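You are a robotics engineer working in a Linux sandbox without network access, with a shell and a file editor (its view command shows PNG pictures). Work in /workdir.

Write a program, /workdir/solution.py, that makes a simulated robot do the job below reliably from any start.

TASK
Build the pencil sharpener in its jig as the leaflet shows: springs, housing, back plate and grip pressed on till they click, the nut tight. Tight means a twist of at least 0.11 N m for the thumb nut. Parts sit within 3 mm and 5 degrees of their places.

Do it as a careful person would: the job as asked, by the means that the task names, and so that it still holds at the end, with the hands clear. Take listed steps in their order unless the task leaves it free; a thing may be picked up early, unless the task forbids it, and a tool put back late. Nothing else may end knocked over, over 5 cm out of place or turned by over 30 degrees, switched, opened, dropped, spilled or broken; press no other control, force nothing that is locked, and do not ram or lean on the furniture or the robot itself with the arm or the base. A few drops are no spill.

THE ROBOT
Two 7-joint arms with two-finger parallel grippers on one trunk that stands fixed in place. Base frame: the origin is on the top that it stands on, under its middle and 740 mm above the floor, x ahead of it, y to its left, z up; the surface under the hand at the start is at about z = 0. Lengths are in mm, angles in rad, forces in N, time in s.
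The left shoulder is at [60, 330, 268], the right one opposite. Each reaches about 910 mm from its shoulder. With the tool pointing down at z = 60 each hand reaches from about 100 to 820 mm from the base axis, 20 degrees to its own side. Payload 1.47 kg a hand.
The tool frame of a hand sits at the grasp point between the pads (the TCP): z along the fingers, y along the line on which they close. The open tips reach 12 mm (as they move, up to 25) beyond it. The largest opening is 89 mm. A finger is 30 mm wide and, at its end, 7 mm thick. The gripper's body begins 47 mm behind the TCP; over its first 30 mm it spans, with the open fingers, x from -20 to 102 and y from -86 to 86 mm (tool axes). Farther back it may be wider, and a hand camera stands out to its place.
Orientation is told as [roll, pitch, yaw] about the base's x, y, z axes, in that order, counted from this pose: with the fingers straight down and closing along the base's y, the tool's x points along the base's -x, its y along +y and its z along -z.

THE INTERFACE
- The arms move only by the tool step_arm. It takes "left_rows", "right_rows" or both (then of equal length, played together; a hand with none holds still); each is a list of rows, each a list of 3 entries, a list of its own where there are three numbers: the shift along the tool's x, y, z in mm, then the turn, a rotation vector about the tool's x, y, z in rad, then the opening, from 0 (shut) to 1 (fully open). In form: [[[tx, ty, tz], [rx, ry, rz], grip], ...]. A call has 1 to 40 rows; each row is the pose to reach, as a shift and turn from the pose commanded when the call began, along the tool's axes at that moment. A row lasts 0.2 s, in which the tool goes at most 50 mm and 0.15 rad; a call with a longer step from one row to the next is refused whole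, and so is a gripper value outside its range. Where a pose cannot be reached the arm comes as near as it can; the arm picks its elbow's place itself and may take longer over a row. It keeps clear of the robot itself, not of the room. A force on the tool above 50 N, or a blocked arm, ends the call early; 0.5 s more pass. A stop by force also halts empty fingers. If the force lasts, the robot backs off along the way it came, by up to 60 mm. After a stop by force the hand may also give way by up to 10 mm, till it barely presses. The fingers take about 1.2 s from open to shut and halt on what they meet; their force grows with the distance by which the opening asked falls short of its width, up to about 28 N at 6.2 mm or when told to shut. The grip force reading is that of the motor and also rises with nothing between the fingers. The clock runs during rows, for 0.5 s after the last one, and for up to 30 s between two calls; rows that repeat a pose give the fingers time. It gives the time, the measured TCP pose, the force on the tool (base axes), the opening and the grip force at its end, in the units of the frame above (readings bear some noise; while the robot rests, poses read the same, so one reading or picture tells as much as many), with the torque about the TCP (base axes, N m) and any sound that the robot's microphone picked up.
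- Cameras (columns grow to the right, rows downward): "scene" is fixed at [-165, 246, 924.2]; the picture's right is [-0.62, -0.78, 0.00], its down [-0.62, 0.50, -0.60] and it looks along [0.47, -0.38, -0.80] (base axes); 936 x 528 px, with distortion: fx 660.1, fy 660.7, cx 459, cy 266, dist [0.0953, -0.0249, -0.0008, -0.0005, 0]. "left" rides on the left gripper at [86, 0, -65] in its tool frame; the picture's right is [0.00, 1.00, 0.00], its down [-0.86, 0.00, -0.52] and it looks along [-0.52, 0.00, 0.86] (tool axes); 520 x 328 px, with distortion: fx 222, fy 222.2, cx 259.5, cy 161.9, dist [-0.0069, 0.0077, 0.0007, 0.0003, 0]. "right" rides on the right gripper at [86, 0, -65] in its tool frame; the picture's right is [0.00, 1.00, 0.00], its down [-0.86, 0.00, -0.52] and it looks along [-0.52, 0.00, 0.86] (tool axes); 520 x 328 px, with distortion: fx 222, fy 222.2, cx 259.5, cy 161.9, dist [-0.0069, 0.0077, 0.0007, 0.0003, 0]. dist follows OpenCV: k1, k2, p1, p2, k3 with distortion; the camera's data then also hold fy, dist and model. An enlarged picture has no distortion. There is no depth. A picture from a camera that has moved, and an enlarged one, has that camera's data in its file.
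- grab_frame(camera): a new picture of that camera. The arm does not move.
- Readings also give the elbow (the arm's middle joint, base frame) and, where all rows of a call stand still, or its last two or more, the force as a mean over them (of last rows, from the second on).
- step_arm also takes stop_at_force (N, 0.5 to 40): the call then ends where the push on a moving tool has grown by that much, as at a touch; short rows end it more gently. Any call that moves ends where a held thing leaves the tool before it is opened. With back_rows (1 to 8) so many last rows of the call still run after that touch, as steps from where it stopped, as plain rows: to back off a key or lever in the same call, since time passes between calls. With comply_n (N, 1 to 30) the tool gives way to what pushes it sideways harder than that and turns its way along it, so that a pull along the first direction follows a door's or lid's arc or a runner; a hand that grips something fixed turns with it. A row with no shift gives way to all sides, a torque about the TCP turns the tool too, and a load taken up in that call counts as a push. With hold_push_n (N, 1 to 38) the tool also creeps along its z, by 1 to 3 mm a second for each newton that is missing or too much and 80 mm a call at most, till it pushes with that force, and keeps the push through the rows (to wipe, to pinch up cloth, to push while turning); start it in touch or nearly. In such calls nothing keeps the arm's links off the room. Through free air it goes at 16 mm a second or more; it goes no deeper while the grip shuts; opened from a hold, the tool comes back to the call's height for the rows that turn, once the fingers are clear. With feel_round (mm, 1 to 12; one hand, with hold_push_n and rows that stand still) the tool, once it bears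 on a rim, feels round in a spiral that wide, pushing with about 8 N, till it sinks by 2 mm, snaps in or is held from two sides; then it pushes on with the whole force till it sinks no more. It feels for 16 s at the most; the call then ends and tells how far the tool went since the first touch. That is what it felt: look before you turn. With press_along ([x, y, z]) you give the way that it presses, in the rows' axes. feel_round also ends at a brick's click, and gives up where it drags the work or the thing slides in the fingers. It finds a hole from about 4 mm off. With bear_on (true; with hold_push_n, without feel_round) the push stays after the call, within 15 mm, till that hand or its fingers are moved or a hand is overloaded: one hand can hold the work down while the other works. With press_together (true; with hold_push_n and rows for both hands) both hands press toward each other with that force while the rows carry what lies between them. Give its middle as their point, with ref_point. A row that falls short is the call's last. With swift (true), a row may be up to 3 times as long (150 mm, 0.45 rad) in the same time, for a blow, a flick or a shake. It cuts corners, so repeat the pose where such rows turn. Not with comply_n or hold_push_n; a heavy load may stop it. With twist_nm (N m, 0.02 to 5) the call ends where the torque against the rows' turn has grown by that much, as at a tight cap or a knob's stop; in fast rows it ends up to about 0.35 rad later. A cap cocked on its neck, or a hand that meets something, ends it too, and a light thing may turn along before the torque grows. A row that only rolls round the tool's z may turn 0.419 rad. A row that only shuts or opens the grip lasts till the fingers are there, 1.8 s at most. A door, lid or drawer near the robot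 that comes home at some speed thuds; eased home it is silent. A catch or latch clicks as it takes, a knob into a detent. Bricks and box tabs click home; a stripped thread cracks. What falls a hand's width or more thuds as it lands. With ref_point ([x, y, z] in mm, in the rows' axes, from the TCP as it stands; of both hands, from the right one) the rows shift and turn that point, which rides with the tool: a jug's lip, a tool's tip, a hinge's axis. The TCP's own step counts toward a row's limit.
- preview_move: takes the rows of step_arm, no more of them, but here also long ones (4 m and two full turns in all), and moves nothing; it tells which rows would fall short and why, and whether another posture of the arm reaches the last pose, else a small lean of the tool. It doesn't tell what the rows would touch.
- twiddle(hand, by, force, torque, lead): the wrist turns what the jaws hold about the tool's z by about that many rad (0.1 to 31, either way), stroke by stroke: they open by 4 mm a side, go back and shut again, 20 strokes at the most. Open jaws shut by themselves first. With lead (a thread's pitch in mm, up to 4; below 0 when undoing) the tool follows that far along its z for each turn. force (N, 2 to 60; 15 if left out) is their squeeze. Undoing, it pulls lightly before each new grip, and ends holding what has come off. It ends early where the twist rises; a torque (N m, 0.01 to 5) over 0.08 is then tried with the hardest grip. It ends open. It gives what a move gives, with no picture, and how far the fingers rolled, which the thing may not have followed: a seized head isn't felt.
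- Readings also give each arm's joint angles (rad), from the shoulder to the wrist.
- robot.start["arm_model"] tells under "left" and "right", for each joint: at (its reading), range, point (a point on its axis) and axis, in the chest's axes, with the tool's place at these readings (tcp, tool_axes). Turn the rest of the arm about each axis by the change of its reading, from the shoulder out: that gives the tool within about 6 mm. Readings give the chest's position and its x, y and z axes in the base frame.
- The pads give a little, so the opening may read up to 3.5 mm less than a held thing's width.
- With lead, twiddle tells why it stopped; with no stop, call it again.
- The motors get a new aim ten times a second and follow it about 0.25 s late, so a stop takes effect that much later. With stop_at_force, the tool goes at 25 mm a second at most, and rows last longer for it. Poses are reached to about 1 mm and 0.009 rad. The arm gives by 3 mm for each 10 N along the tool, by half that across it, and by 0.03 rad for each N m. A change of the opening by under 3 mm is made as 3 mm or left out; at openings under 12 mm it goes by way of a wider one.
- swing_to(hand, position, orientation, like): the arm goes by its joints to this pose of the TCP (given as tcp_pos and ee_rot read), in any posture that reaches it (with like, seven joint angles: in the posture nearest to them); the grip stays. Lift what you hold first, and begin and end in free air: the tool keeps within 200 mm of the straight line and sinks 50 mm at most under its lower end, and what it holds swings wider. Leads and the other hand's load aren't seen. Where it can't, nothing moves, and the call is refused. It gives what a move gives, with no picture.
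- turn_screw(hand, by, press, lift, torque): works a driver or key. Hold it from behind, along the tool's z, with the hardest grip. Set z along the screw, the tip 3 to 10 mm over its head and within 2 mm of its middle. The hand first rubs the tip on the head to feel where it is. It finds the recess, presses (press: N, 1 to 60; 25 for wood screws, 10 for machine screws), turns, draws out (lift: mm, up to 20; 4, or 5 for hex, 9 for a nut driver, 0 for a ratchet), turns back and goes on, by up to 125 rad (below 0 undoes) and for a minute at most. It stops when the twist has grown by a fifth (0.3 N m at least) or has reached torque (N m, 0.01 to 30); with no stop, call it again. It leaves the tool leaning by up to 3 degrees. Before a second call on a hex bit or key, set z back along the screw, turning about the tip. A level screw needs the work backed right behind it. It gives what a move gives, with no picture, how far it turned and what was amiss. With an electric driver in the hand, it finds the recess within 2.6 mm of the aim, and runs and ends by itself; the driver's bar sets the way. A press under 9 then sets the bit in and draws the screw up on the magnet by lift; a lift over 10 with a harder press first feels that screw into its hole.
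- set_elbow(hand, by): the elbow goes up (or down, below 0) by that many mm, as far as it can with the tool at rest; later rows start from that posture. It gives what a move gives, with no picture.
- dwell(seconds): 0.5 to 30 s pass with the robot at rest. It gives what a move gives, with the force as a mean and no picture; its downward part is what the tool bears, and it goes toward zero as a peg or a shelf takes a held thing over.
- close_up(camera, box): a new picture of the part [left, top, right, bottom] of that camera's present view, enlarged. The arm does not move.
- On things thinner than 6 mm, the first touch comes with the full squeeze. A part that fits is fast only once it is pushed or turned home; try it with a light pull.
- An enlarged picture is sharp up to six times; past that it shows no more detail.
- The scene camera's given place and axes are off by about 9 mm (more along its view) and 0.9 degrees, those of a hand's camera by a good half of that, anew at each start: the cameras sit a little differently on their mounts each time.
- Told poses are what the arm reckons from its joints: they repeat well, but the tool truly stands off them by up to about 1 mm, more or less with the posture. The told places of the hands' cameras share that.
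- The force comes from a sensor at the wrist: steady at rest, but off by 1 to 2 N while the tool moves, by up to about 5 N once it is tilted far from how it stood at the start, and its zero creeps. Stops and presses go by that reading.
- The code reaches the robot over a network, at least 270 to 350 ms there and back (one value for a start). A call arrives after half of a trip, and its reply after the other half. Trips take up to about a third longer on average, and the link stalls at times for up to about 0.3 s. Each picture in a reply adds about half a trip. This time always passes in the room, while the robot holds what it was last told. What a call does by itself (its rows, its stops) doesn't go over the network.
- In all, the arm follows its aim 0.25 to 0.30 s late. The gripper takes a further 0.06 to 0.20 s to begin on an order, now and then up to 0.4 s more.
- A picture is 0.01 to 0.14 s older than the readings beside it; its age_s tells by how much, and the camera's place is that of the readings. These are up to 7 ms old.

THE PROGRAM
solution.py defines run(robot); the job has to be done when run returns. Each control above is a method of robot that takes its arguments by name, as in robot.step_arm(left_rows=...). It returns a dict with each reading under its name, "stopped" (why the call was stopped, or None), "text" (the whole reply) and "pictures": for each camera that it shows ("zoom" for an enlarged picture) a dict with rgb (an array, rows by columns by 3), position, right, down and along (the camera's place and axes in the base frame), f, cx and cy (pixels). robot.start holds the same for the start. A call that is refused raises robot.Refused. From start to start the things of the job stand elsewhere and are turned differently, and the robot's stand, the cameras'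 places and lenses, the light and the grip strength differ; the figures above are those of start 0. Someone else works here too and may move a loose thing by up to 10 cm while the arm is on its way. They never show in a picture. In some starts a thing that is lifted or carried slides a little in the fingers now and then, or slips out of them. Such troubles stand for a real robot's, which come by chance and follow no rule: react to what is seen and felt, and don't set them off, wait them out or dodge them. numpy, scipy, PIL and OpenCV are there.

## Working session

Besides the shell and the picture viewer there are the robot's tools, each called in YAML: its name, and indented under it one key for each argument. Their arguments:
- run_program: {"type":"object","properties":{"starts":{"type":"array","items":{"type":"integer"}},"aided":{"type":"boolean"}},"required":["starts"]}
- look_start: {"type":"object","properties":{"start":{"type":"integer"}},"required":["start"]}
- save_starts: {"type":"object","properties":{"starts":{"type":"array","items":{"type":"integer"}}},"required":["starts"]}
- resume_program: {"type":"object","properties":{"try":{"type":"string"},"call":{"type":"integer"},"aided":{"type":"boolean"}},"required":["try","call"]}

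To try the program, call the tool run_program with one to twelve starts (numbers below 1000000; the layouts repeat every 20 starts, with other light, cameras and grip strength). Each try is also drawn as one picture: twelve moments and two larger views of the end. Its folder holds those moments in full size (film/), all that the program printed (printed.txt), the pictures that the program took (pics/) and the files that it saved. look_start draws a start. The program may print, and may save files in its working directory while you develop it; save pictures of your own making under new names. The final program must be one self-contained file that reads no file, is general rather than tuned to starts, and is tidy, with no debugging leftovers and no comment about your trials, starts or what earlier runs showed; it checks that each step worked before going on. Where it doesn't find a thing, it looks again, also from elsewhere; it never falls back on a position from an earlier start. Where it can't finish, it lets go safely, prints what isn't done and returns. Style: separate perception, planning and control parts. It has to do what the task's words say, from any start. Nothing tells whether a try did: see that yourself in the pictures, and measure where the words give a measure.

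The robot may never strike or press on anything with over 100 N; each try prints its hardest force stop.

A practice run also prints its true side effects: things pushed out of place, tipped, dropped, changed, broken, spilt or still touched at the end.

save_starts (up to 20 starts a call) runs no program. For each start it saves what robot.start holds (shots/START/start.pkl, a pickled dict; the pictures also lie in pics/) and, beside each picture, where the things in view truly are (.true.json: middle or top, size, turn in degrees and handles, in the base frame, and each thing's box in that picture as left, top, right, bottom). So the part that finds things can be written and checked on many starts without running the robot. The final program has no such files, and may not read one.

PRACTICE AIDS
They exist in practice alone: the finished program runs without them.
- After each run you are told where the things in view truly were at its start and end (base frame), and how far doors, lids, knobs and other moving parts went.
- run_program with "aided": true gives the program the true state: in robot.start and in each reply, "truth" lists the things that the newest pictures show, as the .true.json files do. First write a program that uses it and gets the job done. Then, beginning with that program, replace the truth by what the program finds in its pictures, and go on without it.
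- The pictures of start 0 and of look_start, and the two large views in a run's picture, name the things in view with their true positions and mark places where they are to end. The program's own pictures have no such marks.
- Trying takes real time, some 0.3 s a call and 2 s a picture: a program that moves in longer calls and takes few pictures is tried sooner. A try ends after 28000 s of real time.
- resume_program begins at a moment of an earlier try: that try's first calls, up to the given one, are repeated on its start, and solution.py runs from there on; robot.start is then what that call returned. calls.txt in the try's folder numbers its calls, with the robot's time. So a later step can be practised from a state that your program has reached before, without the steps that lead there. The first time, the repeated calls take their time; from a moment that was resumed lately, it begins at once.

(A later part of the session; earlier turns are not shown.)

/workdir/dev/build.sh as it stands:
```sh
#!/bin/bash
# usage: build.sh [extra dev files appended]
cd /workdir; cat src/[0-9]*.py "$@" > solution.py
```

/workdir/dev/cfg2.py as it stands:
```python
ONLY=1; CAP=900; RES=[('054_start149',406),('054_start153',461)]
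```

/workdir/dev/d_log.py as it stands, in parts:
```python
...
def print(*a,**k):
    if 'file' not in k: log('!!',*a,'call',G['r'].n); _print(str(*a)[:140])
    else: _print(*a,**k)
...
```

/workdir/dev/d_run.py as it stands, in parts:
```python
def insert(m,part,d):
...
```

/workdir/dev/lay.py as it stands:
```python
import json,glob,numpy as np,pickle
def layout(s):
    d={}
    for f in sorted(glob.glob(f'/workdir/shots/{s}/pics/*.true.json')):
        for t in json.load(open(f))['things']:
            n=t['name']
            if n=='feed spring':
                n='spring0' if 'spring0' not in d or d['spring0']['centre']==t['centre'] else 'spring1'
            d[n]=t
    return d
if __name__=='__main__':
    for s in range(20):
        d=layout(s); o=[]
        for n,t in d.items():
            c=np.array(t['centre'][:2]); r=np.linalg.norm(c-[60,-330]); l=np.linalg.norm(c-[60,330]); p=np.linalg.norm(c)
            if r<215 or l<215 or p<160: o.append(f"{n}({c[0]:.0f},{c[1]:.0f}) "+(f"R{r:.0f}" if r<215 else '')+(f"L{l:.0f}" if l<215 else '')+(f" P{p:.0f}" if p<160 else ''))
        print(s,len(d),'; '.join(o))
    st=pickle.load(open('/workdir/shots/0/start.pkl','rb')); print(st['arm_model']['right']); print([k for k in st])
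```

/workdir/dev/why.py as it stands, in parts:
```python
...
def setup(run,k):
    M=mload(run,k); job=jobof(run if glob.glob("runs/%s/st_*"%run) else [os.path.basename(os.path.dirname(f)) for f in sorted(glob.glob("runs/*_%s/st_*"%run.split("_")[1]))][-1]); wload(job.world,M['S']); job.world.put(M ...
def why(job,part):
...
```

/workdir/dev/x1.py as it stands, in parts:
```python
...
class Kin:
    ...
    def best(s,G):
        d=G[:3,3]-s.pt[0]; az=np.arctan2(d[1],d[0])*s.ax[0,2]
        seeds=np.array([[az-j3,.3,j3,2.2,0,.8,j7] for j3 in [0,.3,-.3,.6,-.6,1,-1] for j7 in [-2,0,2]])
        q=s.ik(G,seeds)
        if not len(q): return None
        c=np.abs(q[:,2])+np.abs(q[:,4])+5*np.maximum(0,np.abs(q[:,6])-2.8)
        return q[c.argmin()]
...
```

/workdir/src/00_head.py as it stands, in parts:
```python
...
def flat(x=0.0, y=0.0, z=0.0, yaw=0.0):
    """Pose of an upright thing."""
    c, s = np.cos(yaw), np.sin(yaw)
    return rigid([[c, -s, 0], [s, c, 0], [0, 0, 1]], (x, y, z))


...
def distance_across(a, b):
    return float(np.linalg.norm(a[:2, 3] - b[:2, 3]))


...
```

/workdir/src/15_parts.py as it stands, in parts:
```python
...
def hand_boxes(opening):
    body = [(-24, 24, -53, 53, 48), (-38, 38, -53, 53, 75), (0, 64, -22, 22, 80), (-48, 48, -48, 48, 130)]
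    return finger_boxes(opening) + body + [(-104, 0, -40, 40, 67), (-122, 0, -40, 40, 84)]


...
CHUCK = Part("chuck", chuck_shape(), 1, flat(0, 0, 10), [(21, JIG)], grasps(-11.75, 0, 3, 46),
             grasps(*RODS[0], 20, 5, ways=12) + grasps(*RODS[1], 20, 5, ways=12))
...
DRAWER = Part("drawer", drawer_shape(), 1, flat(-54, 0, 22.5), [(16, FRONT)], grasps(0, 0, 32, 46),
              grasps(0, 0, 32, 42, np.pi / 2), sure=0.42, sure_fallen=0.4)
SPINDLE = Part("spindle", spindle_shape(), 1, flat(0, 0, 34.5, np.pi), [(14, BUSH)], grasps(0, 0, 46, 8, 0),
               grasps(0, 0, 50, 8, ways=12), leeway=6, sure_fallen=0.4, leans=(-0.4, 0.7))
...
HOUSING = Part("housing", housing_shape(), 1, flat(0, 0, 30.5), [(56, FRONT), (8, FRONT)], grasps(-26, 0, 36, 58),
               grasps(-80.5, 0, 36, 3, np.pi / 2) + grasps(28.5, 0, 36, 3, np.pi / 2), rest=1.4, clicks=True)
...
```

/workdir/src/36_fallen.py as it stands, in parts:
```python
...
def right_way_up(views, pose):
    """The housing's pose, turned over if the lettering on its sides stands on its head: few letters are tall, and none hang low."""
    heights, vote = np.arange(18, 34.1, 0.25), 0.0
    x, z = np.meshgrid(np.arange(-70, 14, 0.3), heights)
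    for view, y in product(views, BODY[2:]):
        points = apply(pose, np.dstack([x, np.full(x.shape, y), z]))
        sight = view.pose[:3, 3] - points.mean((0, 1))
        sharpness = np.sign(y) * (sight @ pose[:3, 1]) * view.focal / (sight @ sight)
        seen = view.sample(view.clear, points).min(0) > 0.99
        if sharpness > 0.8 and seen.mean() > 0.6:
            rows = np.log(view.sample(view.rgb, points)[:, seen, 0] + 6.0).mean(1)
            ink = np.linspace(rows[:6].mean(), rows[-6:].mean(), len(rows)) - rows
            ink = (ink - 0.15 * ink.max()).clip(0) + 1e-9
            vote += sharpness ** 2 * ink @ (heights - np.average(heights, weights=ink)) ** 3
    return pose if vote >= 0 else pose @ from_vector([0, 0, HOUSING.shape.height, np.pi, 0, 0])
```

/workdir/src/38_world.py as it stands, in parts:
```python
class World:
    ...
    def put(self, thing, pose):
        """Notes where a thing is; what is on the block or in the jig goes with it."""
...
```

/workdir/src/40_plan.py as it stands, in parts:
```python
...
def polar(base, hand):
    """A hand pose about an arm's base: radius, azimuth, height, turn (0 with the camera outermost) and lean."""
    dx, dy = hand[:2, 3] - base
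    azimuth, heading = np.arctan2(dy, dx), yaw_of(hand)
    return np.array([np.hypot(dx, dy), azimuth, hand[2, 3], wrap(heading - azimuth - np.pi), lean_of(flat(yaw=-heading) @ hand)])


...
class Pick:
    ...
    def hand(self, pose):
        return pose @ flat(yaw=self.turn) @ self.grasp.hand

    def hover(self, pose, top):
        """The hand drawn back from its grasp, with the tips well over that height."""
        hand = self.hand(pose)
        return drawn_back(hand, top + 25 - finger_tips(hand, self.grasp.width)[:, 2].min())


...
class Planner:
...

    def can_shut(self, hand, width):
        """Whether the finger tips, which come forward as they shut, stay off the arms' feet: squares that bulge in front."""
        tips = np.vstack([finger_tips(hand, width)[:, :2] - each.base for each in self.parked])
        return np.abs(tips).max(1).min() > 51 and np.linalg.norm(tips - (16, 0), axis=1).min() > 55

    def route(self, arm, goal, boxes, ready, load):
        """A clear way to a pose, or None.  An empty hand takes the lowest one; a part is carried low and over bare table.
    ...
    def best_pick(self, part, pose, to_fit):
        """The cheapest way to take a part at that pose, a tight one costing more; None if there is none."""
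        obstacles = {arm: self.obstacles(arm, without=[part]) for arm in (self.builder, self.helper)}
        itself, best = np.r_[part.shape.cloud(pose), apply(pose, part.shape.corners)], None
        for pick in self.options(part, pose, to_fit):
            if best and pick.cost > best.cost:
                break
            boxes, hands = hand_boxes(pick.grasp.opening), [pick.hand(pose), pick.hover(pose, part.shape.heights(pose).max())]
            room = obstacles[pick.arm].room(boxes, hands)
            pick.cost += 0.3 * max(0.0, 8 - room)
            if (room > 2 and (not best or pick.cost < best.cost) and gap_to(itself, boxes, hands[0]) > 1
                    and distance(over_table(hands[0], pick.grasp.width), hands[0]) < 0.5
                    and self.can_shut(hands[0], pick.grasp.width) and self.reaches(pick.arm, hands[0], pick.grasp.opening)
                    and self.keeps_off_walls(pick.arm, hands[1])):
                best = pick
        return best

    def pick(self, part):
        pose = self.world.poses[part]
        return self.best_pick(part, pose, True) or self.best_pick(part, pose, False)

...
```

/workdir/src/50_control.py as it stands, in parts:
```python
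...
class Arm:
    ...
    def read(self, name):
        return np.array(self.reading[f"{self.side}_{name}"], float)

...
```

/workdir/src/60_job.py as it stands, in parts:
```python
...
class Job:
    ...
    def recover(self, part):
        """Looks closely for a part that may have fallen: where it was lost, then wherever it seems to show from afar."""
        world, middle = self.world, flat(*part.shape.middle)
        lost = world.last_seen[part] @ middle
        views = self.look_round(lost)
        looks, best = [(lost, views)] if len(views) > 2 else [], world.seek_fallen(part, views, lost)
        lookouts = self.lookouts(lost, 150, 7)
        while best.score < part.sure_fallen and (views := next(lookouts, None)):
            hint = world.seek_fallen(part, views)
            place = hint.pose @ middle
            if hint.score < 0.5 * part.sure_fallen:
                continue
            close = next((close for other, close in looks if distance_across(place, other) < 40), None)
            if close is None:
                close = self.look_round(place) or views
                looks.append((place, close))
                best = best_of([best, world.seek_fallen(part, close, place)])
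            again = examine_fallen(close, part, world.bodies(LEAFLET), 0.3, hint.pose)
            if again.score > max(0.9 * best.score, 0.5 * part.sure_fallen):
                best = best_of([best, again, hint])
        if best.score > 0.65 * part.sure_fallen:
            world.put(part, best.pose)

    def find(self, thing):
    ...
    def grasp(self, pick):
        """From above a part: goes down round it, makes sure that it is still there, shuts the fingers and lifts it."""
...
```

```bash
cd /workdir; sed -i 's/if sharpness > 0.8 and seen/if sharpness > 0.5 and seen/' src/36_fallen.py; cat > /tmp/e.py <<'EOF'
import sys; sys.path.insert(0,'dev'); from rep import rep
rep('60_job.py','''            world.put(part, best.pose)
''','''            world.put(part, right_way_up([view for _, close in looks for view in close], best.pose) if part is HOUSING else best.pose)
''')
EOF
python /tmp/e.py; dev/build.sh; sed -n 545,553p runs/056_start153/calls.txt; cat > /tmp/f.py <<'EOF'
exec(open('/workdir/dev/why.py').read().split("if __name__")[0])
job,M=setup('056_start153',13); part=M['P']; P=job.planner
job.builder.aim=M['V'][-1].hand
for i in range(5):
    p=P.pick(part); pose=M['pose']
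    print(p.arm.side,p.grasp.width,p.grasp.lean,p.grasp.aside,p.grasp.gape,round(p.cost,1),polar(p.arm.base,p.hand(pose)))
    goal=p.hover(pose,58); b=hand_boxes(0); way=P.route(p.arm,goal,b,hand_boxes(p.grasp.opening),None)
    print('   ',polar(p.arm.base,goal),way and [polar(p.arm.base,s) for s in way.stops+way.descent])
    P.refused.append((p.arm,p.hand(pose)))
EOF
python /tmp/f.py 2>&1 | cut -c1-330 | tail -12
```

```text
545 1005.1 s swing_to
546 1005.4 s close_up
547 1005.9 s close_up
548 1017.2 s step_arm
549 1019.2 s step_arm
550 1022.4 s swing_to
551 1024.5 s step_arm
552 1024.9 s preview_move
553 1025.9 s step_arm
right 3 -1.1 -16 12 0.4 [464.08   1.27  34.47  -1.63  -1.1 ]
    [494.67   1.56 108.35  -1.93  -1.1 ] [array([409.33,   1.19, 189.9 ,   1.9 ,  -0.  ]), array([494.67,   1.56, 124.94,  -1.93,  -0.  ]), array([494.67,   1.56, 124.94,  -1.93,  -0.  ]), array([494.67,   1.56, 124.94,  -1.93,  -1.1 ])]
right 52.0 0 14 8 6.2 [394.76   1.19  57.45   0.02  -0.  ]
    [394.76   1.19 105.24   0.02  -0.  ] [array([409.33,   1.19, 189.9 ,   1.9 ,  -0.  ]), array([394.76,   1.19, 124.23,   0.02,  -0.  ]), array([394.76,   1.19, 124.23,   0.02,  -0.  ]), array([394.76,   1.19, 124.23,   0.02,  -0.  ])]
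right 52.0 0 -14 8 7.8 [422.75   1.19  57.45   0.01  -0.  ]
    [422.75   1.19 105.24   0.01  -0.  ] [array([409.33,   1.19, 189.9 ,   1.9 ,  -0.  ]), array([422.75,   1.19, 124.23,   0.01,  -0.  ]), array([422.75,   1.19, 124.23,   0.01,  -0.  ]), array([422.75,   1.19, 124.23,   0.01,  -0.  ])]
right 52.0 0 0 8 8.6 [408.75   1.19  57.45   0.01  -0.  ]
    [408.75   1.19 105.24   0.01  -0.  ] [array([409.33,   1.19, 189.9 ,   1.9 ,  -0.  ]), array([408.75,   1.19, 124.23,   0.01,  -0.  ]), array([408.75,   1.19, 124.23,   0.01,  -0.  ]), array([408.75,   1.19, 124.23,   0.01,  -0.  ])]
left 52.0 0 -14 8 9.4 [328.29  -1.11  57.45  -0.83   0.  ]
    [328.29  -1.11 105.24  -0.83   0.  ] [array([260.,   0., 600.,   0.,  -0.]), array([328.29,  -1.11, 124.23,  -0.83,   0.  ]), array([328.29,  -1.11, 124.23,  -0.83,   0.  ]), array([328.29,  -1.11, 124.23,  -0.83,   0.  ])]
```

```bash
cd /workdir; cat > /tmp/e.py <<'EOF'
import sys; sys.path.insert(0,'dev'); from rep import rep
rep('40_plan.py','''            pick.cost += 0.3 * max(0.0, 8 - room)
''','''            pick.cost += 0.3 * max(0.0, 8 - room) + 2 * (pick.grasp.lean < 0 and self.by_the_body(pick.arm, hands[1]))
''','''    def can_shut(self''','''    def by_the_body(self, arm, hand):
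        """Whether a hand or its wrist is close to the trunk or to the other arm's base."""
        others = [pose for _, pose in self.world.stand if distance_across(pose, flat(*arm.base)) > 1]
        return any(distance_across(hand @ flat(z=z), pose) < 220 for z in (0, 200) for pose in others)

    def can_shut(self''')
EOF
python /tmp/e.py; dev/build.sh dev/d_log.py dev/cfg2.py
```

```text
(no output)
```

resume_program:
  try: "054_start149"
  call: 406
  aided: true

```text
start 149: the program ran to its end; ended at 1425 s after 373 calls; force stops 0; side effects: none; picture: runs/057_start149/film.png
truly, at the start (base frame, mm): chuck middle [125.0, -40.0, 23.0], turned -82.0 degrees; front plate middle [188.0, 111.0, 29.0], turned -98.0 degrees; bush middle [124.0, -271.0, 7.0], turned -87.0 degrees; spindle middle [308.0, -315.0, 44.0], turned -81.0 degrees; fluted roller middle [316.0, -365.0, 26.0], turned -81.0 degrees; ring gear middle [167.0, -411.0, 4.0], turned -40.0 degrees; clear drawer middle [177.0, 31.0, 27.0], turned -91.0 degrees; collar middle [193.0, -294.0, 4.0], turned -94.0 degrees; crank middle [211.0, -529.0, 12.0], turned -89.0 degrees; feed spring middle [323.0, -410.0, 27.0], turned -81.0 degrees; feed spring middle [329.0, -454.0, 27.0], turned -81.0 degrees; back plate middle [283.0, -21.0, 6.0], turned -21.0 degrees; thumb nut middle [337.0, -526.0, 7.0], turned -91.0 degrees; crank grip middle [153.0, -578.0, 13.0], turned -79.0 degrees; leaflet middle [516.0, -199.0, 133.0], turned -81.0 degrees; pegged block middle [318.0, -380.0, 12.0], turned -81.0 degrees
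truly, at the end (base frame, mm): chuck middle [255.0, -170.0, 33.0], turned -90.0 degrees; front plate middle [220.0, -169.0, 52.0], turned -90.0 degrees; bush middle [185.0, -99.0, 7.0], turned 101.0 degrees; spindle middle [247.0, -169.0, 67.0], turned -176.0 degrees; fluted roller middle [316.0, -366.0, 26.0], turned -81.0 degrees; ring gear middle [167.0, -411.0, 4.0], turned -40.0 degrees; clear drawer middle [192.0, -169.0, 50.0], turned -90.0 degrees; collar middle [193.0, -294.0, 4.0], turned -94.0 degrees; crank middle [211.0, -529.0, 12.0], turned -89.0 degrees; feed spring middle [263.0, -153.0, 46.0], turned -111.0 degrees; feed spring middle [230.0, -186.0, 46.0], turned -106.0 degrees; housing middle [163.0, 212.0, 26.0], turned -104.0 degrees; back plate middle [283.0, -21.0, 6.0], turned -21.0 degrees; thumb nut middle [337.0, -526.0, 7.0], turned -91.0 degrees; crank grip middle [153.0, -578.0, 13.0], turned -79.0 degrees; pegged block middle [318.0, -380.0, 12.0], turned -81.0 degrees
Setback in 'fit the spindle': there is no way to take the spindle where it is.
Setback in 'fit the spindle': the spindle isn't in its seat.
Setback in 'fit the spindle': the spindle isn't where it was.
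```

```bash
cd /workdir; for d in $(ls -d runs/057*); do echo "### $d"; cut -c1-200 $d/log.txt | grep -v "^   seek [a-z]" | head -50; done
```

```text
### runs/057_start149
resumed /workdir/runs/054_start149 406 spindle
== fit the spindle call 407 t 649.2 real 1 cpu 0 pics 0
   seek_fallen 001 spindle 0.52 at [ 411.44 -217.35    9.2 ] tilt 1.65 views 6 truth[-3.2 -0.1 -4.2] yaw -171.0 tilt 95
   LAPSE 428 [325.74   0.39  39.8    2.38   0.01] -> [325.74   0.39  74.8    2.38   0.01] at [323.15   0.39  72.1    2.38   0.  ] ['[0.1 0.0 11.7|0.000 0.000 0.000]', '[0.2 0.1 23.3|0.000 0.000 0.000]
!! Setback in 'fit the spindle': there is no way to take the spindle where it is. call 428
   LAPSE 429 [325.74   0.39  74.8    2.38   0.01] -> [325.74   0.39 124.23   2.38   0.01] at [323.62   0.39 121.8    2.38   0.  ] ['[0.2 0.1 24.7|0.000 0.000 0.000]', '[0.4 0.1 49.4|0.000 0.000 0.000]
   seek_fallen 002 spindle 0.45 at [ 364.89 -195.66   10.25] tilt 1.68 views 6 truth[-2.6  0.4 -0. ] yaw -170.0 tilt 95
   approach right FETCH [325.65  -0.06  67.61   1.75  -1.1 ] w8 aside-16 lean-1.1 c1.7 t750.4
  003 locate spindle 0.50 [4.8 -1.1 0.5|-0.012 -0.058 -0.006] True truth[-0.3  1.3 -0. ] yaw -170.0 tilt 95
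  004 locate spindle 0.50 [0.3 0.2 -0.8|-0.000 -0.001 -0.000] True truth[0.1 0.6 0.2] yaw -170.0 tilt 95
  005 locate_held spindle 0.56 (firm 0.56 loose 0.56) [-0.0 -0.2 -1.4|0.002 -0.015 -0.006]  truth[0.2 0.8 0.8] yaw -170.0 tilt 94
  006 locate_held spindle 0.64 (firm 0.64 loose 0.64) [0.0 -0.2 -1.4|0.003 -0.014 -0.005]  truth[-0.3  0.6  0.3] yaw -170.0 tilt 94
   grasp w 7.6 now 7.6 F[ 0.  -0.3 -1.3]
  007 locate_held spindle 0.67 (firm 0.67 loose 0.68) [-0.1 0.0 -1.5|0.000 -0.015 -0.015]  truth[-0.1  0.8  0.5] yaw -179.0 tilt 1
  008 locate_held spindle 0.69 (firm 0.69 loose 0.69) [-0.6 -0.0 -1.6|0.002 -0.027 -0.010]  truth[-0.2  0.3  0.6] yaw -178.0 tilt 1
  009 locate_jig jig 0.48 [0.4 0.2 -0.2|-0.000 -0.000 -0.005]  
  010 locate_fitted bush 0.30 [0.9 -1.2 0.0|0.000 0.000 -0.000] seat [0.7 -1.4 0.0|0.000 0.000 0.000]  truth[-62.   72.1 -30.6] yaw 101.0 tilt 90
   line_up 14 [0.3 -0.2 0.1|0.004 0.001 -0.012]
   feel_down [-1.6 -0.1 -3.0|-0.003 0.000 0.004] F[ 0.1  0.2 -0.4] w7.6
  011 seated spindle 0.16 [2.4 1.8 0.2|0.001 -0.029 -0.023] seat [2.9 2.1 0.2|0.001 -0.029 -0.022] False truth[  5.9   2.7 -10. ] yaw -176.0 tilt 8
  012 seated spindle 0.19 [-0.6 0.4 0.0|0.022 -0.013 0.024] seat [-0.1 0.7 0.0|0.022 -0.013 0.026] False truth[ 3.5  0.6 -9.8] yaw -176.0 tilt 8
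  013 seated spindle 0.12 [1.3 -0.1 -0.1|0.008 -0.032 -0.061] seat [1.8 0.2 -0.1|0.008 -0.032 -0.059] False truth[ 4.6  0.4 -9.7] yaw -176.0 tilt 8
!! Setback in 'fit the spindle': the spindle isn't in its seat. call 480
   seek_fallen 014 spindle 0.27 at [ 238.93 -182.7    26.42] tilt 0.28 views 6 truth[1.1 4.7 0. ] yaw -176.0 tilt 8
   seek_fallen 015 spindle 0.32 at [ 237.64 -229.71   16.77] tilt 1.67 views 6 truth[50.2 50.3 51.2] yaw -176.0 tilt 8
   seek_fallen 016 spindle 0.30 at [ 266.68 -180.97   30.24] tilt 0.25 views 6 truth[-13.8   8.2  -4.8] yaw -176.0 tilt 8
   seek_fallen 017 spindle 0.27 at [ 221.28 -100.01    0.39] tilt 0.04 views 6 truth[ 23.3 -71.3  24.6] yaw -176.0 tilt 8
   seek_fallen 018 spindle 0.28 at [ 242.44 -167.3    34.87] tilt 0.10 views 6 truth[ 3.6 -5.  -9.9] yaw -176.0 tilt 8
   seek_fallen 019 spindle 0.32 at [ 153.39 -243.37   10.67] tilt 1.68 views 6 truth[53.  63.7 59.9] yaw -176.0 tilt 8
   seek_fallen 020 spindle 0.16 at [72.88 19.76  9.03] tilt 1.63 views 6 truth[ 198.  -154.1   58.4] yaw -176.0 tilt 8
   seek_fallen 021 spindle 0.24 at [ -29.35 -310.32    9.46] tilt 1.65 views 6 truth[254.9 177.6  57.6] yaw -176.0 tilt 8
   seek_fallen 022 spindle 0.12 at [ -41.12 -324.44    9.48] tilt 1.65 views 6 truth[256.  128.5  61.6] yaw -176.0 tilt 8
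   seek_fallen 023 spindle 0.41 at [ 174.62 -100.15    0.43] tilt 0.02 views 6 truth[ 69.6 -71.1  24.6] yaw -176.0 tilt 8
   seek_fallen 024 spindle 0.33 at [ 256.41 -191.9    33.17] tilt 0.35 views 6 truth[-5.9  7.  -5. ] yaw -176.0 tilt 8
   seek_fallen 025 spindle 0.21 at [ 314.18 -475.73    0.51] tilt 0.02 views 6 truth[-70.1 303.7  24.6] yaw -176.0 tilt 8
   seek_fallen 026 spindle 0.21 at [ 317.25 -386.48   39.85] tilt 1.84 views 6 truth[-66.1 176.6  36.5] yaw -176.0 tilt 8
   approach right fit [269.81   0.76 166.95  -1.31  -0.2 ] w8 aside0.0 lean0.0 c1.8 t1156.2
  027 locate spindle 0.21 [3.5 0.8 0.4|0.036 -0.058 -0.189] False truth[-5.8  5.4 -5. ] yaw -176.0 tilt 8
!! Setback in 'fit the spindle': the spindle isn't where it was. call 649
   seek_fallen 028 spindle 0.33 at [ 328.29 -375.86   18.29] tilt 1.70 views 6 truth[-68.3 166.8  50.8] yaw -176.0 tilt 8
   seek_fallen 029 spindle 0.28 at [ 284.25 -177.84    0.39] tilt 0.02 views 6 truth[-38.1   5.8  24.6] yaw -176.0 tilt 8
   seek_fallen 030 spindle 0.26 at [219.6  -97.54   0.38] tilt 0.00 views 6 truth[ 30.8 -70.5  24.6] yaw -176.0 tilt 8
   seek_fallen 031 spindle 0.33 at [ 247.27 -187.61   27.64] tilt 0.30 views 6 truth[-4.8  3.6  0.3] yaw -176.0 tilt 8
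   seek_fallen 032 spindle 0.32 at [ 151.21 -227.09   16.47] tilt 1.66 views 6 truth[53.9 56.4 54.4] yaw -176.0 tilt 8
   seek_fallen 033 spindle 0.28 at [ 267.32 -181.25   29.57] tilt 0.25 views 6 truth[-9.5  7.8 -3. ] yaw -176.0 tilt 8
   seek_fallen 034 spindle 0.28 at [133.09 189.79   9.69] tilt 1.65 views 6 truth[  73.4 -347.4   60. ] yaw -176.0 tilt 8
   seek_fallen 035 spindle 0.26 at [186.35 239.34  10.76] tilt 1.67 views 6 truth[ 102.1 -415.8   56.9] yaw -176.0 tilt 8
   seek_fallen 036 spindle 0.20 at [ -26.16 -315.6    17.64] tilt 1.69 views 6 truth[254.6 184.1  54.5] yaw -176.0 tilt 8
   seek_fallen 037 spindle 0.43 at [ 174.45 -100.02    0.45] tilt 0.03 views 6 truth[ 69.6 -71.5  24.6] yaw -176.0 tilt 8
   seek_fallen 038 spindle 0.27 at [ 162.68 -434.84    0.36] tilt 0.01 views 6 truth[ 85.7 263.   24.6] yaw -176.0 tilt 8
```

```bash
cd /workdir; awk '/== fit the bush/,/== fit the drawer/' runs/054_start149/log.txt | cut -c1-190
```

```text
== fit the bush call 312 t 492.4 real 588 cpu 51 pics 81
   seek bush 0.80 [191.69 -94.91]
   seek_fallen 057 bush 0.80 at [191.69 -94.91   0.4 ] tilt 0.00 views 6 truth[-0.7 -0.1 -0.3] yaw 100.0 tilt 0
   approach right fit [269.89   1.11  64.11  -1.62  -0.  ] w16 aside12.7 lean0.0 c1.2 t538.2
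  058 locate bush 0.85 [-0.3 0.0 -0.0|0.000 0.000 -0.000] True truth[-0.4 -0.1 -0.3] yaw 100.0 tilt 0
  059 locate bush 0.85 [0.1 0.0 -0.0|0.000 0.000 0.000] True truth[-0.5 -0.1 -0.3] yaw 100.0 tilt 0
  060 locate_held bush 0.80 (firm 0.80 loose 0.81) [-0.2 -0.1 0.1|-0.001 -0.008 -0.001]  truth[-0.5 -0.2 -0.3] yaw 100.0 tilt 0
  061 locate_held bush 0.79 (firm 0.79 loose 0.79) [-0.2 -0.1 0.1|-0.001 -0.009 -0.001]  truth[ 0.6  0.5 -0. ] yaw 100.0 tilt 0
   grasp w 16.0 now 16.0 F[ 0.1 -0.1 -0.4]
  062 locate_held bush 0.77 (firm 0.77 loose 0.80) [-0.2 -0.1 0.1|-0.001 -0.009 -0.001]  truth[-0.1  0.2 -0.5] yaw 174.0 tilt 0
  063 locate_held bush 0.74 (firm 0.74 loose 0.74) [-0.3 -0.2 0.1|-0.000 -0.009 -0.001]  truth[-0.5 -0.3 -0. ] yaw 174.0 tilt 0
  064 locate_jig jig 0.68 [-0.4 -0.2 -0.4|-0.000 -0.000 -0.003]  
  065 locate_fitted front plate 0.75 [-0.0 -0.0 -0.0|-0.000 -0.000 0.000] seat [0.1 0.2 0.0|-0.000 -0.000 -0.001]  truth[-0.3 -0.1 -0.5] yaw -90.0 tilt 0
   line_up 48 [-0.2 -0.1 0.1|0.003 -0.000 -0.000]
   feel_down [0.1 -0.5 8.4|0.003 0.000 0.002] F[ 0.1  0.3 -0.4] w16.0
  066 locate_held bush 0.82 (firm 0.82 loose 0.82) [-0.2 -0.1 0.1|-0.002 -0.009 -0.001]  truth[ 0.  -0.3 -0.7] yaw 174.0 tilt 0
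  067 locate_jig jig 0.66 [-0.4 0.3 -0.3|-0.000 -0.000 -0.001]  
  068 locate_fitted front plate 0.73 [-0.1 -0.0 0.0|-0.000 -0.000 -0.000] seat [-0.0 0.1 0.1|-0.000 -0.000 -0.001]  truth[ 0.2 -0.4 -0.2] yaw -90.0 tilt 0
   line_up 8 [0.0 0.3 0.1|0.003 0.000 0.000]
   feel_down [0.3 -0.0 1.1|0.003 0.000 0.000] F[ 0.   0.3 -0.5] w16.0
  069 locate_fitted bush 0.90 [0.0 -0.0 0.0|-0.000 -0.000 0.000] seat [-0.2 -0.2 0.0|-0.000 -0.000 0.000]  truth[ 0.3  0.  -0. ] yaw 172.0 tilt 0
  070 seated bush 0.91 [0.1 -0.1 0.1|-0.006 -0.000 -0.000] seat [-0.1 -0.2 0.1|-0.006 -0.000 0.000] True truth[ 0.3  0.  -0.1] yaw 172.0 tilt 0
== saved after fit the bush call 359
== fit the drawer call 359 t 578.5 real 725 cpu 68 pics 97
```

```bash
cd /workdir; cat > dev/cfg.py <<'EOF'
SEED=6; MODES={SPINDLE:'B--',DRAWER:'B--',HOUSING:'BBA--',CHUCK:'B--'}; RMODES='---------B'; FMODES='-----B'; CAP=2700; UPTO='fit the thumb nut'
EOF
cat >> dev/e4.py <<'EOF'
    if globals().get('UPTO'): job.todo=job.todo[:[n for n,_ in job.todo].index(UPTO)]
EOF
tail -4 dev/e4.py; dev/build.sh; timeout 500 python dev/fake.py 0 7 2>&1 | tail -5 | cut -c1-200; dev/build.sh dev/d_log.py dev/cfg.py dev/e4.py
```

```text
            arm.open_to(arm.opening+12)
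        log('DROP',mode,part.name,load.pose[:3,3]); raise Setback('dropped on purpose')
    job.fit=fit
    if globals().get('UPTO'): job.todo=job.todo[:[n for n,_ in job.todo].index(UPTO)]
0 calls 395 t 869 cpu 9 | cal6 | collar:FETCH r r173 t0.3 l0.15/8 w18 c1.3 | thumb nut:FETCH r r163 t0.0 l0.15/8 w24 c0.4
7 calls 444 t 972 cpu 35 | cal6 | chuck:FETCH r r373 t-0.5 l0/0 w5 c0.8 | front plate:FETCH r r551 t-0.1 l0/0 w8 c0.7 | ring gear:FETCH r r103 t0.1 l0.3/12 w42 c0.9 | thumb nut:FETCH r r85 t0.0 l0.5/3
```

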